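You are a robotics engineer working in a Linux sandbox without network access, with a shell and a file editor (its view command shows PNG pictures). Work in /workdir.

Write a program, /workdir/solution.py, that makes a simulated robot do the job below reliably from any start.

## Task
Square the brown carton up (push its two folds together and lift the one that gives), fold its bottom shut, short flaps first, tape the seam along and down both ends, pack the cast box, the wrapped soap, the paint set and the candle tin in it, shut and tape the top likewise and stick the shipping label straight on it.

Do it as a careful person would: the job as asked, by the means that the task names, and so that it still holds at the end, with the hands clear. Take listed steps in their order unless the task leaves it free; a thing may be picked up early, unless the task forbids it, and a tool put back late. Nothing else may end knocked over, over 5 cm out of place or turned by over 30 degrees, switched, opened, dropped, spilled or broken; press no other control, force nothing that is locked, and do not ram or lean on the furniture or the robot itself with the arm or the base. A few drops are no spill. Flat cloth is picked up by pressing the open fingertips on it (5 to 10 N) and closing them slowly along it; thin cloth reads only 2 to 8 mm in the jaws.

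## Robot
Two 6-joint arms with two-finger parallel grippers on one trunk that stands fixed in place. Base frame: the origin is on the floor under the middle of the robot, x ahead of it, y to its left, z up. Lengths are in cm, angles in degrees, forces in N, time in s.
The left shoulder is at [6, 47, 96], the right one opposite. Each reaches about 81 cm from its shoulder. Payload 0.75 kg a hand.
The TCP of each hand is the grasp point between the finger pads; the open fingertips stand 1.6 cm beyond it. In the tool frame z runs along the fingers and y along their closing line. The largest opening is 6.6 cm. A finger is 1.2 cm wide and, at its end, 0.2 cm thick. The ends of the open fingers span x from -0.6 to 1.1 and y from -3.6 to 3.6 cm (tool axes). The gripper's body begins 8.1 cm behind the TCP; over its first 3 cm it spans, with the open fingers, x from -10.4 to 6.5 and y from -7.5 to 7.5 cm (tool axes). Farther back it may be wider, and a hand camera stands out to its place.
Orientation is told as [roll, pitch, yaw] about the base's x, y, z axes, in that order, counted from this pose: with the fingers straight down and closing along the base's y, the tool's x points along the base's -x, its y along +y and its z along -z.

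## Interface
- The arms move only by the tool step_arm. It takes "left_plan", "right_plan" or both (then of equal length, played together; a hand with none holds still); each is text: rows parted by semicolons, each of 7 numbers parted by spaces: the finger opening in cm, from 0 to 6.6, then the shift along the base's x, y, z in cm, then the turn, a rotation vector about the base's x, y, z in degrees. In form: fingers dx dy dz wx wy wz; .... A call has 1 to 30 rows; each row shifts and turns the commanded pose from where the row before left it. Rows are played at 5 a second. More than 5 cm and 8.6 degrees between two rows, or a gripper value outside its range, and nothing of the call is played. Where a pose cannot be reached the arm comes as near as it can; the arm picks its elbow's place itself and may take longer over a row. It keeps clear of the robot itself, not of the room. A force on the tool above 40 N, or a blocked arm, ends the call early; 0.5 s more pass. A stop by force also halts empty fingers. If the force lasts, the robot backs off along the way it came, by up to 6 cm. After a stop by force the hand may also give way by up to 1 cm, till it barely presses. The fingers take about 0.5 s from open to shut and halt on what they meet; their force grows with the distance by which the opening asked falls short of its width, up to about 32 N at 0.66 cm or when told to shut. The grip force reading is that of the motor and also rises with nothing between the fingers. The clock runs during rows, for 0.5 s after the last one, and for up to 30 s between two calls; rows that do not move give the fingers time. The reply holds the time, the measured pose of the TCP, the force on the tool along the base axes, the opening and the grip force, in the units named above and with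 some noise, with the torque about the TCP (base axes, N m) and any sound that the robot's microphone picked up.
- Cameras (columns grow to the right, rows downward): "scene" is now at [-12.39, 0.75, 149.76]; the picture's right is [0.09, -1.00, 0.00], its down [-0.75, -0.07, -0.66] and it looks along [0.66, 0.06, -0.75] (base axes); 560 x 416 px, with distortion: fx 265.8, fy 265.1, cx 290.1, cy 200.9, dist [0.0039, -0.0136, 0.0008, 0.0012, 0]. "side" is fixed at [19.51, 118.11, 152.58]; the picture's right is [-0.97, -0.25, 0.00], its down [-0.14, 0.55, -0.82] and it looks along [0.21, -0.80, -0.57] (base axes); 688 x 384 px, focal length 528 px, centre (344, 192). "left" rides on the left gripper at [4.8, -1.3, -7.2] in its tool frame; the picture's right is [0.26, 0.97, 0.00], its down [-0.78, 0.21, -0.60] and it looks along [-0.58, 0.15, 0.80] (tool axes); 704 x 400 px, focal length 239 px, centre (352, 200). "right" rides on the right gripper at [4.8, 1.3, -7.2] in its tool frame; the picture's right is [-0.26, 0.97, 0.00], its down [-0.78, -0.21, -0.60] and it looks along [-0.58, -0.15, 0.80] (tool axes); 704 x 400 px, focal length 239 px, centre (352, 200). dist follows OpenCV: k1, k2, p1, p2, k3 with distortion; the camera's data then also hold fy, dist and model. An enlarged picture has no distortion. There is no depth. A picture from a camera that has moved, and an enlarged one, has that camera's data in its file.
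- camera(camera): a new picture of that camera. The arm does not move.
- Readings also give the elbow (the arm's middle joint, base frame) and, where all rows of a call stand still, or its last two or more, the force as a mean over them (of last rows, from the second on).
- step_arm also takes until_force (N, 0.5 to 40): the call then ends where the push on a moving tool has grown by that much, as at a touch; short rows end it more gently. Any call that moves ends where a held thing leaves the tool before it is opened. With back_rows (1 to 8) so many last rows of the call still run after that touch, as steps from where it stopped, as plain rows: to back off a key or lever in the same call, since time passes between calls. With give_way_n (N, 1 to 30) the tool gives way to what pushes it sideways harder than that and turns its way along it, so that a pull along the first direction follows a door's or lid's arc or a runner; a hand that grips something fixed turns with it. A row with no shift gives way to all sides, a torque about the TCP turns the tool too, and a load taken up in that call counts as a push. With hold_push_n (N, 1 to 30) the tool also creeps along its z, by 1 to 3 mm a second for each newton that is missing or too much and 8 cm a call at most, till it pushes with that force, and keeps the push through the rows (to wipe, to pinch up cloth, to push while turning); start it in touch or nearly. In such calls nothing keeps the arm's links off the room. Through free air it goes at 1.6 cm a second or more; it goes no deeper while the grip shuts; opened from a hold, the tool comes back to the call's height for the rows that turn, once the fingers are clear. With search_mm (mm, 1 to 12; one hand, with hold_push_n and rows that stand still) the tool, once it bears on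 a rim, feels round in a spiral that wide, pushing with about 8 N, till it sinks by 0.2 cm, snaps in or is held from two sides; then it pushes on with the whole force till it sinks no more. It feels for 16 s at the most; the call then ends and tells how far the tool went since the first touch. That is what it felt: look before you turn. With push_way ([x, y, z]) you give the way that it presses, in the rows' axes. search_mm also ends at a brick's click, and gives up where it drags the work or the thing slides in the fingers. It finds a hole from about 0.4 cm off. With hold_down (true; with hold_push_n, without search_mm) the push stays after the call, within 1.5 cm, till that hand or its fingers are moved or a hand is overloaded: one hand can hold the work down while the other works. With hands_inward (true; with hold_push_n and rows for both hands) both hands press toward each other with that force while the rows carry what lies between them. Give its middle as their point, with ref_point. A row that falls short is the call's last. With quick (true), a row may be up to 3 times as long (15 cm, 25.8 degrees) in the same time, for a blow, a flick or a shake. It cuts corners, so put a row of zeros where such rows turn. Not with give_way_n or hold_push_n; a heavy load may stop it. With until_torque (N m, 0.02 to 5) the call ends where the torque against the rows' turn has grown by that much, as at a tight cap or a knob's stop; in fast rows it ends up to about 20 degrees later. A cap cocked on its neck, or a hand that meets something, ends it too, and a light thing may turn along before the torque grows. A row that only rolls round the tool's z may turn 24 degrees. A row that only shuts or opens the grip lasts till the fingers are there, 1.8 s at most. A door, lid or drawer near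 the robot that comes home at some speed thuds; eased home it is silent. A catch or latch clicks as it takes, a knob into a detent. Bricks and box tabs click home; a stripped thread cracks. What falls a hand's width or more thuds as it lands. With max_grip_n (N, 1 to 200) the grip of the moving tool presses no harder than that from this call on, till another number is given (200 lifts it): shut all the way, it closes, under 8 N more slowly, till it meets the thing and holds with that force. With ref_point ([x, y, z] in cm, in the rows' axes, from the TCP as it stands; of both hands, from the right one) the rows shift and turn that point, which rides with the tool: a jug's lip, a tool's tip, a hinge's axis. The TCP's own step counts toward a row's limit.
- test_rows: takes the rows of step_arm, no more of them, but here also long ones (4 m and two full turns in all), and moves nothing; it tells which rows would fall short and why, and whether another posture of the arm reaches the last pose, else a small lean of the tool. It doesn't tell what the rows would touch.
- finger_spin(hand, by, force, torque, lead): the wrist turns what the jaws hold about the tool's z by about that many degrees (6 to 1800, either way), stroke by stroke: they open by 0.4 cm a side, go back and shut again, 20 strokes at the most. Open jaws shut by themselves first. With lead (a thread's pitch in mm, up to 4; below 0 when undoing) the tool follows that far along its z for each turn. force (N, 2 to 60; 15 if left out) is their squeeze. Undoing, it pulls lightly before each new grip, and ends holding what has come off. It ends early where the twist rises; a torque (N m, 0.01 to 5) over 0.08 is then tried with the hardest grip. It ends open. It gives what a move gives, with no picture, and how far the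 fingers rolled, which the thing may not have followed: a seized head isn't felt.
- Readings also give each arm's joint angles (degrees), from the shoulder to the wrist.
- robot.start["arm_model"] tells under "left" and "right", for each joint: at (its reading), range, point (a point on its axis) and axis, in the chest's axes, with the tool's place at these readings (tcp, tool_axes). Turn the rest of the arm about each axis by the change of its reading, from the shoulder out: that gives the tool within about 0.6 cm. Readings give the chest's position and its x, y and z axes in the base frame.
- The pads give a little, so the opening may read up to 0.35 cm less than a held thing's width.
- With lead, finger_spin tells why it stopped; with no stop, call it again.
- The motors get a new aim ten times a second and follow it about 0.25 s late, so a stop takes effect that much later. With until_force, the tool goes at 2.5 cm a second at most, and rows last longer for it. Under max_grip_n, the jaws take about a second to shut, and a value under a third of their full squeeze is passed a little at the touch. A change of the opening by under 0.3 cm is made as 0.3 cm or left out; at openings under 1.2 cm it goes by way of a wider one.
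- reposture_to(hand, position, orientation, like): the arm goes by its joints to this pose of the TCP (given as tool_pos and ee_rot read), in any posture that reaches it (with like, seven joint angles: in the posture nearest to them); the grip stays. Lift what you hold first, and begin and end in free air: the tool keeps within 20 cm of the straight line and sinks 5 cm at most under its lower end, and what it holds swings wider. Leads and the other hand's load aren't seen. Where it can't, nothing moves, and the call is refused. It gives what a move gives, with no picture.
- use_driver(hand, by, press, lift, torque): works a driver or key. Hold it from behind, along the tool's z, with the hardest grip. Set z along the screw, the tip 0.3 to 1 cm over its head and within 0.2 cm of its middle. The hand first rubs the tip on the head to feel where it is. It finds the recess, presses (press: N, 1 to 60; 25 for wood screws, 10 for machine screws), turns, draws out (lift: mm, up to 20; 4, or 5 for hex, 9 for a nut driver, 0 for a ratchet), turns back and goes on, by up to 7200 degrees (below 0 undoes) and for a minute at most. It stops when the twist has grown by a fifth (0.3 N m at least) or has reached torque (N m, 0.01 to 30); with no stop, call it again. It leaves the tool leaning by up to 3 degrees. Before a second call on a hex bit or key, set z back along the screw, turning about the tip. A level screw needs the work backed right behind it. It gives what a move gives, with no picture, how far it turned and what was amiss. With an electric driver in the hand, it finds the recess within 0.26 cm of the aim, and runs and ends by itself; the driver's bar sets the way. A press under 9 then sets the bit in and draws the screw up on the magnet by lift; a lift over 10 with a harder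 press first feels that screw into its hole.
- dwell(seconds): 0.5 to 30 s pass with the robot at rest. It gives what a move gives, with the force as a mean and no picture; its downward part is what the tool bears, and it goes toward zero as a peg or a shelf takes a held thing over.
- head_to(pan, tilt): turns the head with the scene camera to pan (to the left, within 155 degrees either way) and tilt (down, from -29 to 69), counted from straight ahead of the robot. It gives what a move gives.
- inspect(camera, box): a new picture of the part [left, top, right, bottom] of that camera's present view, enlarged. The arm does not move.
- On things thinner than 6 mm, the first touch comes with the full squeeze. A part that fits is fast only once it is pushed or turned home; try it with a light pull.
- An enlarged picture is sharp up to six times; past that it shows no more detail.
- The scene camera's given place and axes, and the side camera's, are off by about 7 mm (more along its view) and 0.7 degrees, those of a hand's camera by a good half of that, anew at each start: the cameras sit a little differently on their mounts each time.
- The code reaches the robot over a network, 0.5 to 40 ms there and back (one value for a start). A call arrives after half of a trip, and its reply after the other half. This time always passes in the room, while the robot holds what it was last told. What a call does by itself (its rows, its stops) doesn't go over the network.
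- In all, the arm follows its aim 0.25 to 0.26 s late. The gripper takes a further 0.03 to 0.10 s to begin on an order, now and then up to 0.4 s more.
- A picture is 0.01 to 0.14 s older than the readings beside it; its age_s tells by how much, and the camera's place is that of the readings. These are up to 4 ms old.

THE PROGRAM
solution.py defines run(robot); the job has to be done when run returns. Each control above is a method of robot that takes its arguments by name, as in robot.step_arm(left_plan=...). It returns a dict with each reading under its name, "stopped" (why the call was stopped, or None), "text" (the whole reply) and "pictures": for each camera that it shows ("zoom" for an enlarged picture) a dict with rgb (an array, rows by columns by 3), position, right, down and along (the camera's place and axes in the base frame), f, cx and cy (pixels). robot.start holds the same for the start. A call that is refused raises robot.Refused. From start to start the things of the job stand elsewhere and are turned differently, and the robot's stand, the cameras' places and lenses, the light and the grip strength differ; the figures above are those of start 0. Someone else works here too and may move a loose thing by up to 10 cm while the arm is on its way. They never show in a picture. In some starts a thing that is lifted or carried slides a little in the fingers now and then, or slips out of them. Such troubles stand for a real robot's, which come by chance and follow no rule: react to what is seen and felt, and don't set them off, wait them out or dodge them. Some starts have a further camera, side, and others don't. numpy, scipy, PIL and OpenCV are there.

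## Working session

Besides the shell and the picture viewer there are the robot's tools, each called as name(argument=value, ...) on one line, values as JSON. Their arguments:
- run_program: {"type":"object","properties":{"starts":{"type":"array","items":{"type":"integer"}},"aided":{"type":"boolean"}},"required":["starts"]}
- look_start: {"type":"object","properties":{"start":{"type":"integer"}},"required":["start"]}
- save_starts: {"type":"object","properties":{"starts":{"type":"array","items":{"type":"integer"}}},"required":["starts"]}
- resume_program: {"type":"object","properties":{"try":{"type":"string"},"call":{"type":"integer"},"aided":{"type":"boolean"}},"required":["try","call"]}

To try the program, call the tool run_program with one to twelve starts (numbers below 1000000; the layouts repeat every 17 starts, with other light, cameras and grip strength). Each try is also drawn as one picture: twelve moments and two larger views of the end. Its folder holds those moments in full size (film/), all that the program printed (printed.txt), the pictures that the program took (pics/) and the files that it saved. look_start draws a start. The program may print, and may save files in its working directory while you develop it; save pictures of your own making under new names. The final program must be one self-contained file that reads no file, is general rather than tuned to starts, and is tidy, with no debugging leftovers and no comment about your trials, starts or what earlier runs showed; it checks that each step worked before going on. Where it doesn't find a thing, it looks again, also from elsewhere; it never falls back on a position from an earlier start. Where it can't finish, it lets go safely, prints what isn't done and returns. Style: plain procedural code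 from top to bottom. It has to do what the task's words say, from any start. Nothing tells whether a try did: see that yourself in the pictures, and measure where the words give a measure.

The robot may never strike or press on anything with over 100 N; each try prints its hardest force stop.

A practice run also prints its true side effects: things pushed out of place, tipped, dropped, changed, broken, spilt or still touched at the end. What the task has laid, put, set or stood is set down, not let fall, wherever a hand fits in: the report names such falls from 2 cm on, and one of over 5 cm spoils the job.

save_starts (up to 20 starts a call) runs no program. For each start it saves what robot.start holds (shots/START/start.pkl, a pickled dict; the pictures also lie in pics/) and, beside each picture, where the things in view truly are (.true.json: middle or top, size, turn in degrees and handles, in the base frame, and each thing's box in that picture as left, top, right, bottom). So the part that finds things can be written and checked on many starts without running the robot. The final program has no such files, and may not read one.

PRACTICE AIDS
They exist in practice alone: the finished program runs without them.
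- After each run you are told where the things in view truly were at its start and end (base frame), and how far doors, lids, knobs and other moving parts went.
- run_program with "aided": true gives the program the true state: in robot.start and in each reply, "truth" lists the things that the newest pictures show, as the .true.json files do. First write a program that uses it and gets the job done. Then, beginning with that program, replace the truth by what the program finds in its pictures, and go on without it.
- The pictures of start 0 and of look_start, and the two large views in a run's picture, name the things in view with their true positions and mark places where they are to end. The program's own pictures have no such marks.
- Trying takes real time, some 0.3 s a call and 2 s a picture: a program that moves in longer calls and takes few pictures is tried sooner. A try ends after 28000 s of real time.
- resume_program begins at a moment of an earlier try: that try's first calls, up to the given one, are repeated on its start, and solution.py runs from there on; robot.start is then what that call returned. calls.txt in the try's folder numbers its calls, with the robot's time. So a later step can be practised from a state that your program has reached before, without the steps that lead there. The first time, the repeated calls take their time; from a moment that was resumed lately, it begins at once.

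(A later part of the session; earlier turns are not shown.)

run_program(starts=[170,171,172,173,174,175,176,177], aided=true)

```text
start 170: the program ran to its end; ended at 234 s after 107 calls; force stops 2, the hardest at 40 N; side effects: none; picture: runs/081_start170/film.png
truly, at the start (base frame, cm): brown carton middle [42.9, 10.0, 74.2], turned -78.0 degrees; cast box middle [39.6, 32.8, 75.5], turned -108.0 degrees; brown carton inside top [38.8, 9.1, 81.8], turned -78.0 degrees; wrapped soap middle [47.6, 32.6, 75.3], turned -90.0 degrees; paint set middle [39.3, -26.5, 75.6], turned -86.0 degrees; candle tin middle [38.5, 43.7, 75.8], turned -109.0 degrees; shipping label middle [62.8, 43.6, 81.5], turned -102.0 degrees; brown carton back bottom flap middle [37.5, -6.5, 75.1], turned to 0.0 degrees (shut 90.0, open 0.0); brown carton front bottom flap middle [34.4, 8.2, 74.2], turned to 0.0 degrees (shut 90.0, open 0.0); brown carton left bottom flap middle [34.1, 11.7, 74.8], turned to 0.0 degrees (shut 90.0, open 0.0); brown carton back wall middle [45.9, -4.7, 75.1], turned to 178.0 degrees (shut 90.0, open 0.0); brown carton left wall middle [42.2, 13.4, 74.8], turned to 2.0 degrees (shut 90.0, open 0.0); brown carton left top flap middle [50.3, 15.1, 74.8], turned to 0.0 degrees (shut 90.0, open 0.0); label feeder middle [65.3, 43.1, 77.7], turned -102.0 degrees; brown carton back top flap middle [54.4, -3.0, 75.1], turned to 0.0 degrees (shut 90.0, open 0.0); brown carton front top flap middle [51.3, 11.7, 74.2], turned to 0.0 degrees (shut 90.0, open 0.0)
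truly, at the end (base frame, cm): brown carton middle [45.4, 0.6, 74.2], turned -90.0 degrees; cast box middle [39.6, 32.8, 75.5], turned -108.0 degrees; brown carton inside top [41.2, 0.6, 81.8], turned -90.0 degrees; wrapped soap middle [47.6, 32.6, 75.3], turned -90.0 degrees; paint set middle [37.9, -26.5, 75.6], turned -83.0 degrees; candle tin middle [38.5, 43.7, 75.8], turned -109.0 degrees; shipping label middle [62.8, 43.6, 81.5], turned -102.0 degrees; candle jar middle [51.0, -75.5, 77.0], turned -90.0 degrees
truly, parts that move: brown carton back bottom flap turns from 90 (shut) to 0 (open) degrees: 0 at the start, 0 to 0.5 on the way, 0.5 at the end; brown carton front bottom flap turns from 90 (shut) to 0 (open) degrees: 0 at the start, -0.3 to 0.1 on the way, 0.1 at the end; brown carton left bottom flap turns from 90 (shut) to 0 (open) degrees: 0 at the start, 0 to 0.2 on the way, 0.2 at the end; brown carton back wall turns from 90 (shut) to 0 (open) degrees: 178 at the start, 91.2 to 178 on the way, 148 at the end; brown carton left wall turns from 90 (shut) to 0 (open) degrees: 2 at the start, 2 to 88.8 on the way, 32 at the end; brown carton left top flap turns from 90 (shut) to 0 (open) degrees: 0 at the start, -0.3 to 0 on the way, -0.2 at the end; brown carton back top flap turns from 90 (shut) to 0 (open) degrees: 0 at the start, -0.5 to 1.3 on the way, 0.2 at the end; brown carton front top flap turns from 90 (shut) to 0 (open) degrees: 0 at the start, 0 to 0.7 on the way, 0.4 at the end

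start 171: the program ran to its end; ended at 620 s after 268 calls; force stops 3, the hardest at 40 N; side effects: none; picture: runs/081_start171/film.png
truly, at the start (base frame, cm): brown carton middle [32.7, -12.4, 74.2], turned -61.0 degrees; cast box middle [27.0, 10.8, 75.5], turned -88.0 degrees; brown carton inside top [29.1, -14.4, 81.8], turned -61.0 degrees; wrapped soap middle [37.3, 16.9, 75.3], turned 11.0 degrees; paint set middle [26.4, -44.4, 75.6], turned -85.0 degrees; candle tin middle [26.5, 32.8, 75.8], turned 105.0 degrees; shipping label middle [53.3, 16.7, 81.5], turned -76.0 degrees; brown carton back wall middle [40.0, -25.5, 75.1], turned to 178.0 degrees (shut 90.0, open 0.0); brown carton back bottom flap middle [32.5, -29.7, 75.1], turned to 0.0 degrees (shut 90.0, open 0.0); brown carton right bottom flap middle [34.5, -32.6, 74.4], turned to -0.0 degrees (shut 90.0, open 0.0); brown carton front bottom flap middle [25.2, -16.6, 74.2], turned to 0.0 degrees (shut 90.0, open 0.0); brown carton back top flap middle [47.6, -21.3, 75.1], turned to 0.0 degrees (shut 90.0, open 0.0); brown carton left wall middle [31.0, -9.3, 74.8], turned to 2.0 degrees (shut 90.0, open 0.0); brown carton left bottom flap middle [23.8, -13.3, 74.8], turned to 0.0 degrees (shut 90.0, open 0.0); brown carton front top flap middle [40.3, -8.2, 74.2], turned to 0.0 degrees (shut 90.0, open 0.0); brown carton left top flap middle [38.2, -5.3, 74.8], turned to 0.0 degrees (shut 90.0, open 0.0)
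truly, at the end (base frame, cm): brown carton middle [37.5, -16.2, 86.4], turned -22.0 degrees; cast box middle [27.0, 13.0, 75.5], turned -88.0 degrees; brown carton inside top [40.4, -9.0, 90.6], turned -22.0 degrees; wrapped soap middle [37.3, 17.0, 75.3], turned 9.0 degrees; paint set middle [26.4, -44.4, 75.6], turned -85.0 degrees; candle tin middle [26.5, 32.8, 75.8], turned 105.0 degrees; shipping label middle [53.3, 16.7, 81.5], turned -76.0 degrees; red tape gun middle [49.6, -48.9, 76.9], turned 12.0 degrees
truly, parts that move: brown carton back wall turns from 90 (shut) to 0 (open) degrees: 178 at the start, 45 to 178 on the way, 90.5 at the end; brown carton back bottom flap turns from 90 (shut) to 0 (open) degrees: 0 at the start, -0.5 to 91.2 on the way, 42.8 at the end; brown carton right bottom flap turns from 90 (shut) to 0 (open) degrees: -0 at the start, -0 to 148.8 on the way, 86.9 at the end; brown carton front bottom flap turns from 90 (shut) to 0 (open) degrees: 0 at the start, -1.8 to 91.1 on the way, 53.5 at the end; brown carton back top flap turns from 90 (shut) to 0 (open) degrees: 0 at the start, -4.5 to 19.4 on the way, 7.7 at the end; brown carton left wall turns from 90 (shut) to 0 (open) degrees: 2 at the start, 2 to 135 on the way, 89.5 at the end; brown carton left bottom flap turns from 90 (shut) to 0 (open) degrees: 0 at the start, -59.1 to 4.6 on the way, -33.4 at the end; brown carton front top flap turns from 90 (shut) to 0 (open) degrees: 0 at the start, 0 to 10.6 on the way, 3 at the end

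start 172: the program ran to its end; ended at 248 s after 120 calls; force stops 0; side effects: none; picture: runs/081_start172/film.png
truly, at the start (base frame, cm): brown carton middle [36.4, 4.0, 74.2], turned -102.0 degrees; cast box middle [34.3, 25.6, 75.5], turned 50.0 degrees; brown carton inside top [32.3, 4.8, 81.8], turned -102.0 degrees; wrapped soap middle [29.3, 37.9, 75.3], turned -9.0 degrees; paint set middle [22.9, -32.3, 75.6], turned -76.0 degrees; candle tin middle [47.3, 42.6, 75.8], turned 169.0 degrees; shipping label middle [51.3, 21.5, 81.5], turned -95.0 degrees; brown carton back bottom flap middle [24.8, -8.9, 75.1], turned to 0.0 degrees (shut 90.0, open 0.0); brown carton back wall middle [33.2, -10.7, 75.1], turned to 178.0 degrees (shut 90.0, open 0.0); brown carton front bottom flap middle [28.0, 5.8, 74.2], turned to 0.0 degrees (shut 90.0, open 0.0); brown carton left bottom flap middle [29.1, 9.1, 74.8], turned to 0.0 degrees (shut 90.0, open 0.0); brown carton left wall middle [37.2, 7.4, 74.8], turned to 2.0 degrees (shut 90.0, open 0.0); brown carton back top flap middle [41.7, -12.5, 75.1], turned to 0.0 degrees (shut 90.0, open 0.0); label feeder middle [53.9, 21.3, 77.7], turned -95.0 degrees; brown carton front top flap middle [44.8, 2.1, 74.2], turned to 0.0 degrees (shut 90.0, open 0.0); brown carton left top flap middle [45.2, 5.6, 74.8], turned to 0.0 degrees (shut 90.0, open 0.0)
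truly, at the end (base frame, cm): brown carton middle [32.9, -8.8, 86.4], turned -32.0 degrees; cast box middle [34.3, 25.6, 75.5], turned 50.0 degrees; brown carton inside top [37.0, -2.3, 90.6], turned -32.0 degrees; wrapped soap middle [29.3, 37.9, 75.3], turned -9.0 degrees; paint set middle [22.9, -32.3, 75.6], turned -76.0 degrees; candle tin middle [47.3, 42.6, 75.8], turned 169.0 degrees; shipping label middle [51.3, 21.5, 81.5], turned -95.0 degrees; red tape gun middle [42.1, -38.9, 76.9], turned 43.0 degrees; candle jar middle [36.0, -85.5, 77.0], turned -90.0 degrees
truly, parts that move: brown carton back bottom flap turns from 90 (shut) to 0 (open) degrees: 0 at the start, -3.7 to 6.1 on the way, 1.5 at the end; brown carton back wall turns from 90 (shut) to 0 (open) degrees: 178 at the start, 45 to 178 on the way, 89.3 at the end; brown carton front bottom flap turns from 90 (shut) to 0 (open) degrees: 0 at the start, -1.5 to 3.1 on the way, 1.5 at the end; brown carton left bottom flap turns from 90 (shut) to 0 (open) degrees: 0 at the start, 0 to 152.7 on the way, 79 at the end; brown carton left wall turns from 90 (shut) to 0 (open) degrees: 2 at the start, 2 to 135 on the way, 90.7 at the end; brown carton back top flap turns from 90 (shut) to 0 (open) degrees: 0 at the start, 0 to 1.4 on the way, 1.2 at the end; brown carton front top flap turns from 90 (shut) to 0 (open) degrees: 0 at the start, 0 to 2.5 on the way, 1.4 at the end; brown carton left top flap turns from 90 (shut) to 0 (open) degrees: 0 at the start, 0 to 0 on the way, -0 at the end

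start 173: the program ran to its end; ended at 211 s after 95 calls; force stops 0; side effects: none; picture: runs/081_start173/film.png
truly, at the start (base frame, cm): brown carton middle [39.5, -15.3, 74.2], turned -64.0 degrees; cast box middle [30.8, 26.5, 75.5], turned 46.0 degrees; brown carton inside top [35.7, -17.2, 81.8], turned -64.0 degrees; wrapped soap middle [28.6, 10.8, 75.3], turned -73.0 degrees; paint set middle [23.4, -33.4, 75.6], turned -103.0 degrees; candle tin middle [41.3, 27.5, 75.8], turned -148.0 degrees; shipping label middle [40.7, 11.0, 81.5], turned -126.0 degrees; label feeder middle [42.8, 9.5, 77.7], turned -126.0 degrees; brown carton left top flap middle [45.4, -8.6, 74.8], turned to 0.0 degrees (shut 90.0, open 0.0); brown carton left bottom flap middle [30.5, -15.7, 74.8], turned to 0.0 degrees (shut 90.0, open 0.0); brown carton front bottom flap middle [31.7, -19.1, 74.2], turned to 0.0 degrees (shut 90.0, open 0.0); brown carton left wall middle [37.9, -12.2, 74.8], turned to 2.0 degrees (shut 90.0, open 0.0); brown carton back bottom flap middle [38.2, -32.6, 75.1], turned to 0.0 degrees (shut 90.0, open 0.0); brown carton back wall middle [46.0, -28.8, 75.1], turned to 178.0 degrees (shut 90.0, open 0.0); brown carton front top flap middle [47.2, -11.6, 74.2], turned to 0.0 degrees (shut 90.0, open 0.0); brown carton back top flap middle [53.7, -25.1, 75.1], turned to 0.0 degrees (shut 90.0, open 0.0)
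truly, at the end (base frame, cm): brown carton middle [30.1, -21.1, 86.4], turned -19.0 degrees; cast box middle [30.8, 26.5, 75.5], turned 46.0 degrees; brown carton inside top [32.6, -13.8, 90.6], turned -19.0 degrees; wrapped soap middle [28.6, 10.8, 75.3], turned -73.0 degrees; paint set middle [22.1, -33.2, 75.6], turned -87.0 degrees; candle tin middle [41.3, 27.5, 75.8], turned -148.0 degrees; shipping label middle [44.3, 13.4, 81.5], turned -117.0 degrees; red tape gun middle [45.0, -54.9, 76.9], turned 34.0 degrees; brown carton front bottom flap middle [30.1, -21.1, 95.0], turned to 0.6 degrees (shut 90.0, open 0.0); brown carton right bottom flap middle [44.9, -18.3, 94.6], turned to 0.9 degrees (shut 90.0, open 0.0); brown carton front top flap middle [30.1, -21.0, 77.8], turned to 1.4 degrees (shut 90.0, open 0.0)
truly, parts that move: brown carton left top flap turns from 90 (shut) to 0 (open) degrees: 0 at the start, -1 to 0 on the way, 0 at the end; brown carton left bottom flap turns from 90 (shut) to 0 (open) degrees: 0 at the start, 0 to 2.7 on the way, 1.3 at the end; brown carton front bottom flap turns from 90 (shut) to 0 (open) degrees: 0 at the start, -1.7 to 0.6 on the way, 0.6 at the end; brown carton left wall turns from 90 (shut) to 0 (open) degrees: 2 at the start, 2 to 135 on the way, 74.1 at the end; brown carton back bottom flap turns from 90 (shut) to 0 (open) degrees: 0 at the start, -0.1 to 0 on the way, -0.1 at the end; brown carton back wall turns from 90 (shut) to 0 (open) degrees: 178 at the start, 45 to 178 on the way, 105.9 at the end; brown carton front top flap turns from 90 (shut) to 0 (open) degrees: 0 at the start, 0 to 1.4 on the way, 1.4 at the end; brown carton back top flap turns from 90 (shut) to 0 (open) degrees: 0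 at the start, -0.6 to 0 on the way, -0.6 at the end

start 174: the program ran to its end; ended at 257 s after 124 calls; force stops 0; side effects: none; picture: runs/081_start174/film.png
truly, at the start (base frame, cm): brown carton middle [40.8, 7.9, 74.2], turned -90.0 degrees; cast box middle [24.0, 23.3, 75.5], turned 106.0 degrees; brown carton inside top [36.6, 7.9, 81.8], turned -90.0 degrees; wrapped soap middle [35.8, 27.4, 75.3], turned 7.0 degrees; paint set middle [23.6, -24.6, 75.6], turned -79.0 degrees; candle tin middle [38.9, 36.7, 75.8], turned 101.0 degrees; shipping label middle [52.5, 25.0, 81.5], turned -91.0 degrees; brown carton back bottom flap middle [32.2, -7.1, 75.1], turned to 0.0 degrees (shut 90.0, open 0.0); brown carton back wall middle [40.9, -7.0, 75.1], turned to 178.0 degrees (shut 90.0, open 0.0); brown carton right bottom flap middle [32.6, -10.6, 74.4], turned to -0.0 degrees (shut 90.0, open 0.0); brown carton right wall middle [40.9, -10.6, 74.4], turned to 2.0 degrees (shut 90.0, open 0.0); label feeder middle [55.1, 25.0, 77.7], turned -91.0 degrees; brown carton front bottom flap middle [32.1, 7.9, 74.2], turned to 0.0 degrees (shut 90.0, open 0.0); brown carton back top flap middle [49.5, -7.0, 75.1], turned to 0.0 degrees (shut 90.0, open 0.0); brown carton left bottom flap middle [32.5, 11.4, 74.8], turned to 0.0 degrees (shut 90.0, open 0.0); brown carton left wall middle [40.7, 11.5, 74.8], turned to 2.0 degrees (shut 90.0, open 0.0)
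truly, at the end (base frame, cm): brown carton middle [33.4, -6.5, 86.4], turned -29.0 degrees; cast box middle [24.0, 23.5, 75.5], turned 106.0 degrees; brown carton inside top [37.1, 0.2, 90.6], turned -29.0 degrees; wrapped soap middle [35.2, 27.5, 75.3], turned 5.0 degrees; paint set middle [23.6, -24.6, 75.6], turned -79.0 degrees; candle tin middle [38.9, 36.7, 75.8], turned 101.0 degrees; shipping label middle [52.5, 25.0, 81.5], turned -91.0 degrees; candle jar middle [36.0, -80.5, 77.0], turned -90.0 degrees; candle jar middle [45.5, -80.5, 77.0], turned -90.0 degrees; red tape gun middle [42.9, -31.3, 76.9], turned 36.0 degrees
truly, parts that move: brown carton back bottom flap turns from 90 (shut) to 0 (open) degrees: 0 at the start, -1.4 to 6.4 on the way, 2.5 at the end; brown carton back wall turns from 90 (shut) to 0 (open) degrees: 178 at the start, 45 to 178 on the way, 92.5 at the end; brown carton right bottom flap turns from 90 (shut) to 0 (open) degrees: -0 at the start, -1.4 to 170.3 on the way, 99.3 at the end; brown carton right wall turns from 90 (shut) to 0 (open) degrees: 2 at the start, 2 to 135 on the way, 87.5 at the end; brown carton front bottom flap turns from 90 (shut) to 0 (open) degrees: 0 at the start, -1.5 to 1.5 on the way, 1 at the end; brown carton back top flap turns from 90 (shut) to 0 (open) degrees: 0 at the start, 0 to 1.5 on the way, 1.1 at the end; brown carton left bottom flap turns from 90 (shut) to 0 (open) degrees: 0 at the start, -1 to 90.4 on the way, 52.9 at the end; brown carton left wall turns from 90 (shut) to 0 (open) degrees: 2 at the start, 2 to 135 on the way, 87.5 at the end

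start 175: the program ran to its end; ended at 238 s after 117 calls; force stops 0; side effects: none; picture: runs/081_start175/film.png
truly, at the start (base frame, cm): brown carton middle [35.5, -2.5, 74.2], turned -90.0 degrees; cast box middle [25.5, 17.5, 75.5], turned -88.0 degrees; brown carton inside top [31.3, -2.5, 81.8], turned -90.0 degrees; wrapped soap middle [36.0, 25.9, 75.3], turned 129.0 degrees; paint set middle [24.5, -37.0, 75.6], turned -88.0 degrees; candle tin middle [30.4, 36.7, 75.8], turned 179.0 degrees; shipping label middle [47.5, 23.0, 81.5], turned -90.0 degrees; brown carton back wall middle [35.5, -17.5, 75.1], turned to 178.0 degrees (shut 90.0, open 0.0); brown carton back bottom flap middle [26.9, -17.5, 75.1], turned to 0.0 degrees (shut 90.0, open 0.0); brown carton back top flap middle [44.1, -17.5, 75.1], turned to 0.0 degrees (shut 90.0, open 0.0); brown carton front bottom flap middle [26.9, -2.5, 74.2], turned to 0.0 degrees (shut 90.0, open 0.0); brown carton left wall middle [35.5, 1.0, 74.8], turned to 2.0 degrees (shut 90.0, open 0.0); brown carton left bottom flap middle [27.3, 1.0, 74.8], turned to 0.0 degrees (shut 90.0, open 0.0); brown carton front top flap middle [44.1, -2.5, 74.2], turned to 0.0 degrees (shut 90.0, open 0.0); brown carton left top flap middle [43.7, 1.0, 74.8], turned to 0.0 degrees (shut 90.0, open 0.0); label feeder middle [50.1, 23.0, 77.7], turned -90.0 degrees
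truly, at the end (base frame, cm): brown carton middle [27.4, -15.7, 86.4], turned -34.0 degrees; cast box middle [25.5, 17.5, 75.5], turned -88.0 degrees; brown carton inside top [31.6, -9.3, 90.6], turned -34.0 degrees; wrapped soap middle [36.0, 25.9, 75.3], turned 129.0 degrees; paint set middle [24.5, -37.0, 75.6], turned -88.0 degrees; candle tin middle [30.4, 36.7, 75.8], turned 179.0 degrees; shipping label middle [47.4, 23.1, 81.5], turned -91.0 degrees; red tape gun middle [42.9, -44.4, 76.9], turned 32.0 degrees; brown carton front bottom flap middle [27.3, -15.8, 95.0], turned to -1.7 degrees (shut 90.0, open 0.0); brown carton right bottom flap middle [43.8, -19.6, 94.6], turned to 5.8 degrees (shut 90.0, open 0.0); brown carton right wall middle [43.9, -20.0, 86.4], turned to 48.0 degrees (shut 90.0, open 0.0)
truly, parts that move: brown carton back wall turns from 90 (shut) to 0 (open) degrees: 178 at the start, 45 to 178 on the way, 132 at the end; brown carton back bottom flap turns from 90 (shut) to 0 (open) degrees: 0 at the start, -2.4 to 0 on the way, -2 at the end; brown carton back top flap turns from 90 (shut) to 0 (open) degrees: 0 at the start, -1.3 to 1.2 on the way, -0.5 at the end; brown carton front bottom flap turns from 90 (shut) to 0 (open) degrees: 0 at the start, -1.7 to 1.2 on the way, -1.7 at the end; brown carton left wall turns from 90 (shut) to 0 (open) degrees: 2 at the start, 2 to 135 on the way, 48 at the end; brown carton left bottom flap turns from 90 (shut) to 0 (open) degrees: 0 at the start, -0.4 to 25.7 on the way, 5.4 at the end; brown carton front top flap turns from 90 (shut) to 0 (open) degrees: 0 at the start, 0 to 3.2 on the way, 1.2 at the end; brown carton left top flap turns from 90 (shut) to 0 (open) degrees: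 0 at the start, -0.5 to 0 on the way, -0.5 at the end

start 176: the program ran to its end; ended at 176 s after 90 calls; force stops 0; side effects: none; picture: runs/081_start176/film.png
truly, at the start (base frame, cm): brown carton middle [35.5, -2.5, 74.2], turned -90.0 degrees; cast box middle [30.8, 13.7, 75.5], turned 31.0 degrees; brown carton inside top [31.3, -2.5, 81.8], turned -90.0 degrees; wrapped soap middle [27.8, 37.5, 75.3], turned 164.0 degrees; paint set middle [24.5, -37.0, 75.6], turned -88.0 degrees; candle tin middle [42.7, 35.5, 75.8], turned -21.0 degrees; shipping label middle [47.5, 23.0, 81.5], turned -90.0 degrees; label feeder middle [50.1, 23.0, 77.7], turned -90.0 degrees; brown carton left bottom flap middle [27.3, 1.0, 74.8], turned to 0.0 degrees (shut 90.0, open 0.0); brown carton front bottom flap middle [26.9, -2.5, 74.2], turned to 0.0 degrees (shut 90.0, open 0.0); brown carton left wall middle [35.5, 1.0, 74.8], turned to 2.0 degrees (shut 90.0, open 0.0); brown carton back bottom flap middle [26.9, -17.5, 75.1], turned to 0.0 degrees (shut 90.0, open 0.0); brown carton back wall middle [35.5, -17.5, 75.1], turned to 178.0 degrees (shut 90.0, open 0.0); brown carton left top flap middle [43.7, 1.0, 74.8], turned to 0.0 degrees (shut 90.0, open 0.0); brown carton front top flap middle [44.1, -2.5, 74.2], turned to 0.0 degrees (shut 90.0, open 0.0); brown carton back top flap middle [44.1, -17.5, 75.1], turned to 0.0 degrees (shut 90.0, open 0.0)
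truly, at the end (base frame, cm): brown carton middle [31.5, -14.8, 86.4], turned -21.0 degrees; cast box middle [31.1, 14.5, 75.5], turned 29.0 degrees; brown carton inside top [34.2, -7.7, 90.6], turned -21.0 degrees; wrapped soap middle [27.8, 37.5, 75.3], turned 164.0 degrees; paint set middle [24.5, -37.0, 75.6], turned -88.0 degrees; candle tin middle [42.7, 35.5, 75.8], turned -21.0 degrees; shipping label middle [47.5, 23.0, 81.5], turned -90.0 degrees; red tape gun middle [42.9, -44.4, 76.9], turned 32.0 degrees; brown carton front bottom flap middle [31.5, -14.8, 95.0], turned to 0.4 degrees (shut 90.0, open 0.0)
truly, parts that move: brown carton left bottom flap turns from 90 (shut) to 0 (open) degrees: 0 at the start, 0 to 2.5 on the way, 1.3 at the end; brown carton front bottom flap turns from 90 (shut) to 0 (open) degrees: 0 at the start, 0 to 1.4 on the way, 0.4 at the end; brown carton left wall turns from 90 (shut) to 0 (open) degrees: 2 at the start, 2 to 135 on the way, 77.2 at the end; brown carton back bottom flap turns from 90 (shut) to 0 (open) degrees: 0 at the start, 0 to 0 on the way, -0 at the end; brown carton back wall turns from 90 (shut) to 0 (open) degrees: 178 at the start, 45 to 178 on the way, 102.8 at the end; brown carton left top flap turns from 90 (shut) to 0 (open) degrees: 0 at the start, 0 to 0 on the way, -0 at the end; brown carton front top flap turns from 90 (shut) to 0 (open) degrees: 0 at the start, 0 to 2.8 on the way, 2.8 at the end; brown carton back top flap turns from 90 (shut) to 0 (open) degrees: 0 at the start, 0 to 0 on the way, -0 at the end

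start 177: the program ran to its end; ended at 259 s after 127 calls; force stops 0; side effects: none; picture: runs/081_start177/film.png
truly, at the start (base frame, cm): brown carton middle [31.8, -5.5, 74.2], turned -94.0 degrees; cast box middle [25.9, 20.0, 75.5], turned -113.0 degrees; brown carton inside top [27.6, -5.2, 81.8], turned -94.0 degrees; wrapped soap middle [37.6, 21.9, 75.3], turned 90.0 degrees; paint set middle [29.0, -36.6, 75.6], turned -65.0 degrees; candle tin middle [28.1, 34.4, 75.8], turned 0.0 degrees; shipping label middle [51.4, 22.3, 81.5], turned -62.0 degrees; brown carton left wall middle [32.0, -2.0, 74.8], turned to 2.0 degrees (shut 90.0, open 0.0); brown carton left top flap middle [40.3, -2.5, 74.8], turned to 0.0 degrees (shut 90.0, open 0.0); label feeder middle [53.7, 23.5, 77.7], turned -62.0 degrees; brown carton front top flap middle [40.4, -6.0, 74.2], turned to 0.0 degrees (shut 90.0, open 0.0); brown carton back wall middle [30.8, -20.4, 75.1], turned to 178.0 degrees (shut 90.0, open 0.0); brown carton left bottom flap middle [23.8, -1.4, 74.8], turned to 0.0 degrees (shut 90.0, open 0.0); brown carton front bottom flap middle [23.2, -4.9, 74.2], turned to 0.0 degrees (shut 90.0, open 0.0); brown carton back top flap middle [39.5, -21.0, 75.1], turned to 0.0 degrees (shut 90.0, open 0.0); brown carton back bottom flap middle [22.2, -19.9, 75.1], turned to 0.0 degrees (shut 90.0, open 0.0)
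truly, at the end (base frame, cm): brown carton middle [37.1, -7.7, 86.4], turned -35.0 degrees; cast box middle [25.9, 20.0, 75.5], turned -113.0 degrees; brown carton inside top [41.5, -1.4, 90.6], turned -35.0 degrees; wrapped soap middle [37.6, 21.9, 75.3], turned 90.0 degrees; paint set middle [29.0, -36.6, 75.6], turned -65.0 degrees; candle tin middle [28.1, 34.4, 75.8], turned 0.0 degrees; shipping label middle [51.4, 22.3, 81.5], turned -62.0 degrees; red tape gun middle [53.4, -45.9, 76.9], turned 14.0 degrees
truly, parts that move: brown carton left wall turns from 90 (shut) to 0 (open) degrees: 2 at the start, 2 to 135 on the way, 87.4 at the end; brown carton left top flap turns from 90 (shut) to 0 (open) degrees: 0 at the start, 0 to 0 on the way, -0 at the end; brown carton front top flap turns from 90 (shut) to 0 (open) degrees: 0 at the start, 0 to 2.2 on the way, 2.2 at the end; brown carton back wall turns from 90 (shut) to 0 (open) degrees: 178 at the start, 45 to 178 on the way, 92.6 at the end; brown carton left bottom flap turns from 90 (shut) to 0 (open) degrees: 0 at the start, -0.7 to 89.9 on the way, 52.2 at the end; brown carton front bottom flap turns from 90 (shut) to 0 (open) degrees: 0 at the start, -1.5 to 1.8 on the way, 0.9 at the end; brown carton back top flap turns from 90 (shut) to 0 (open) degrees: 0 at the start, -1.1 to 1.7 on the way, 1.3 at the end; brown carton back bottom flap turns from 90 (shut) to 0 (open) degrees: 0 at the start, -1.3 to 4.7 on the way, 2.3 at the end
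```

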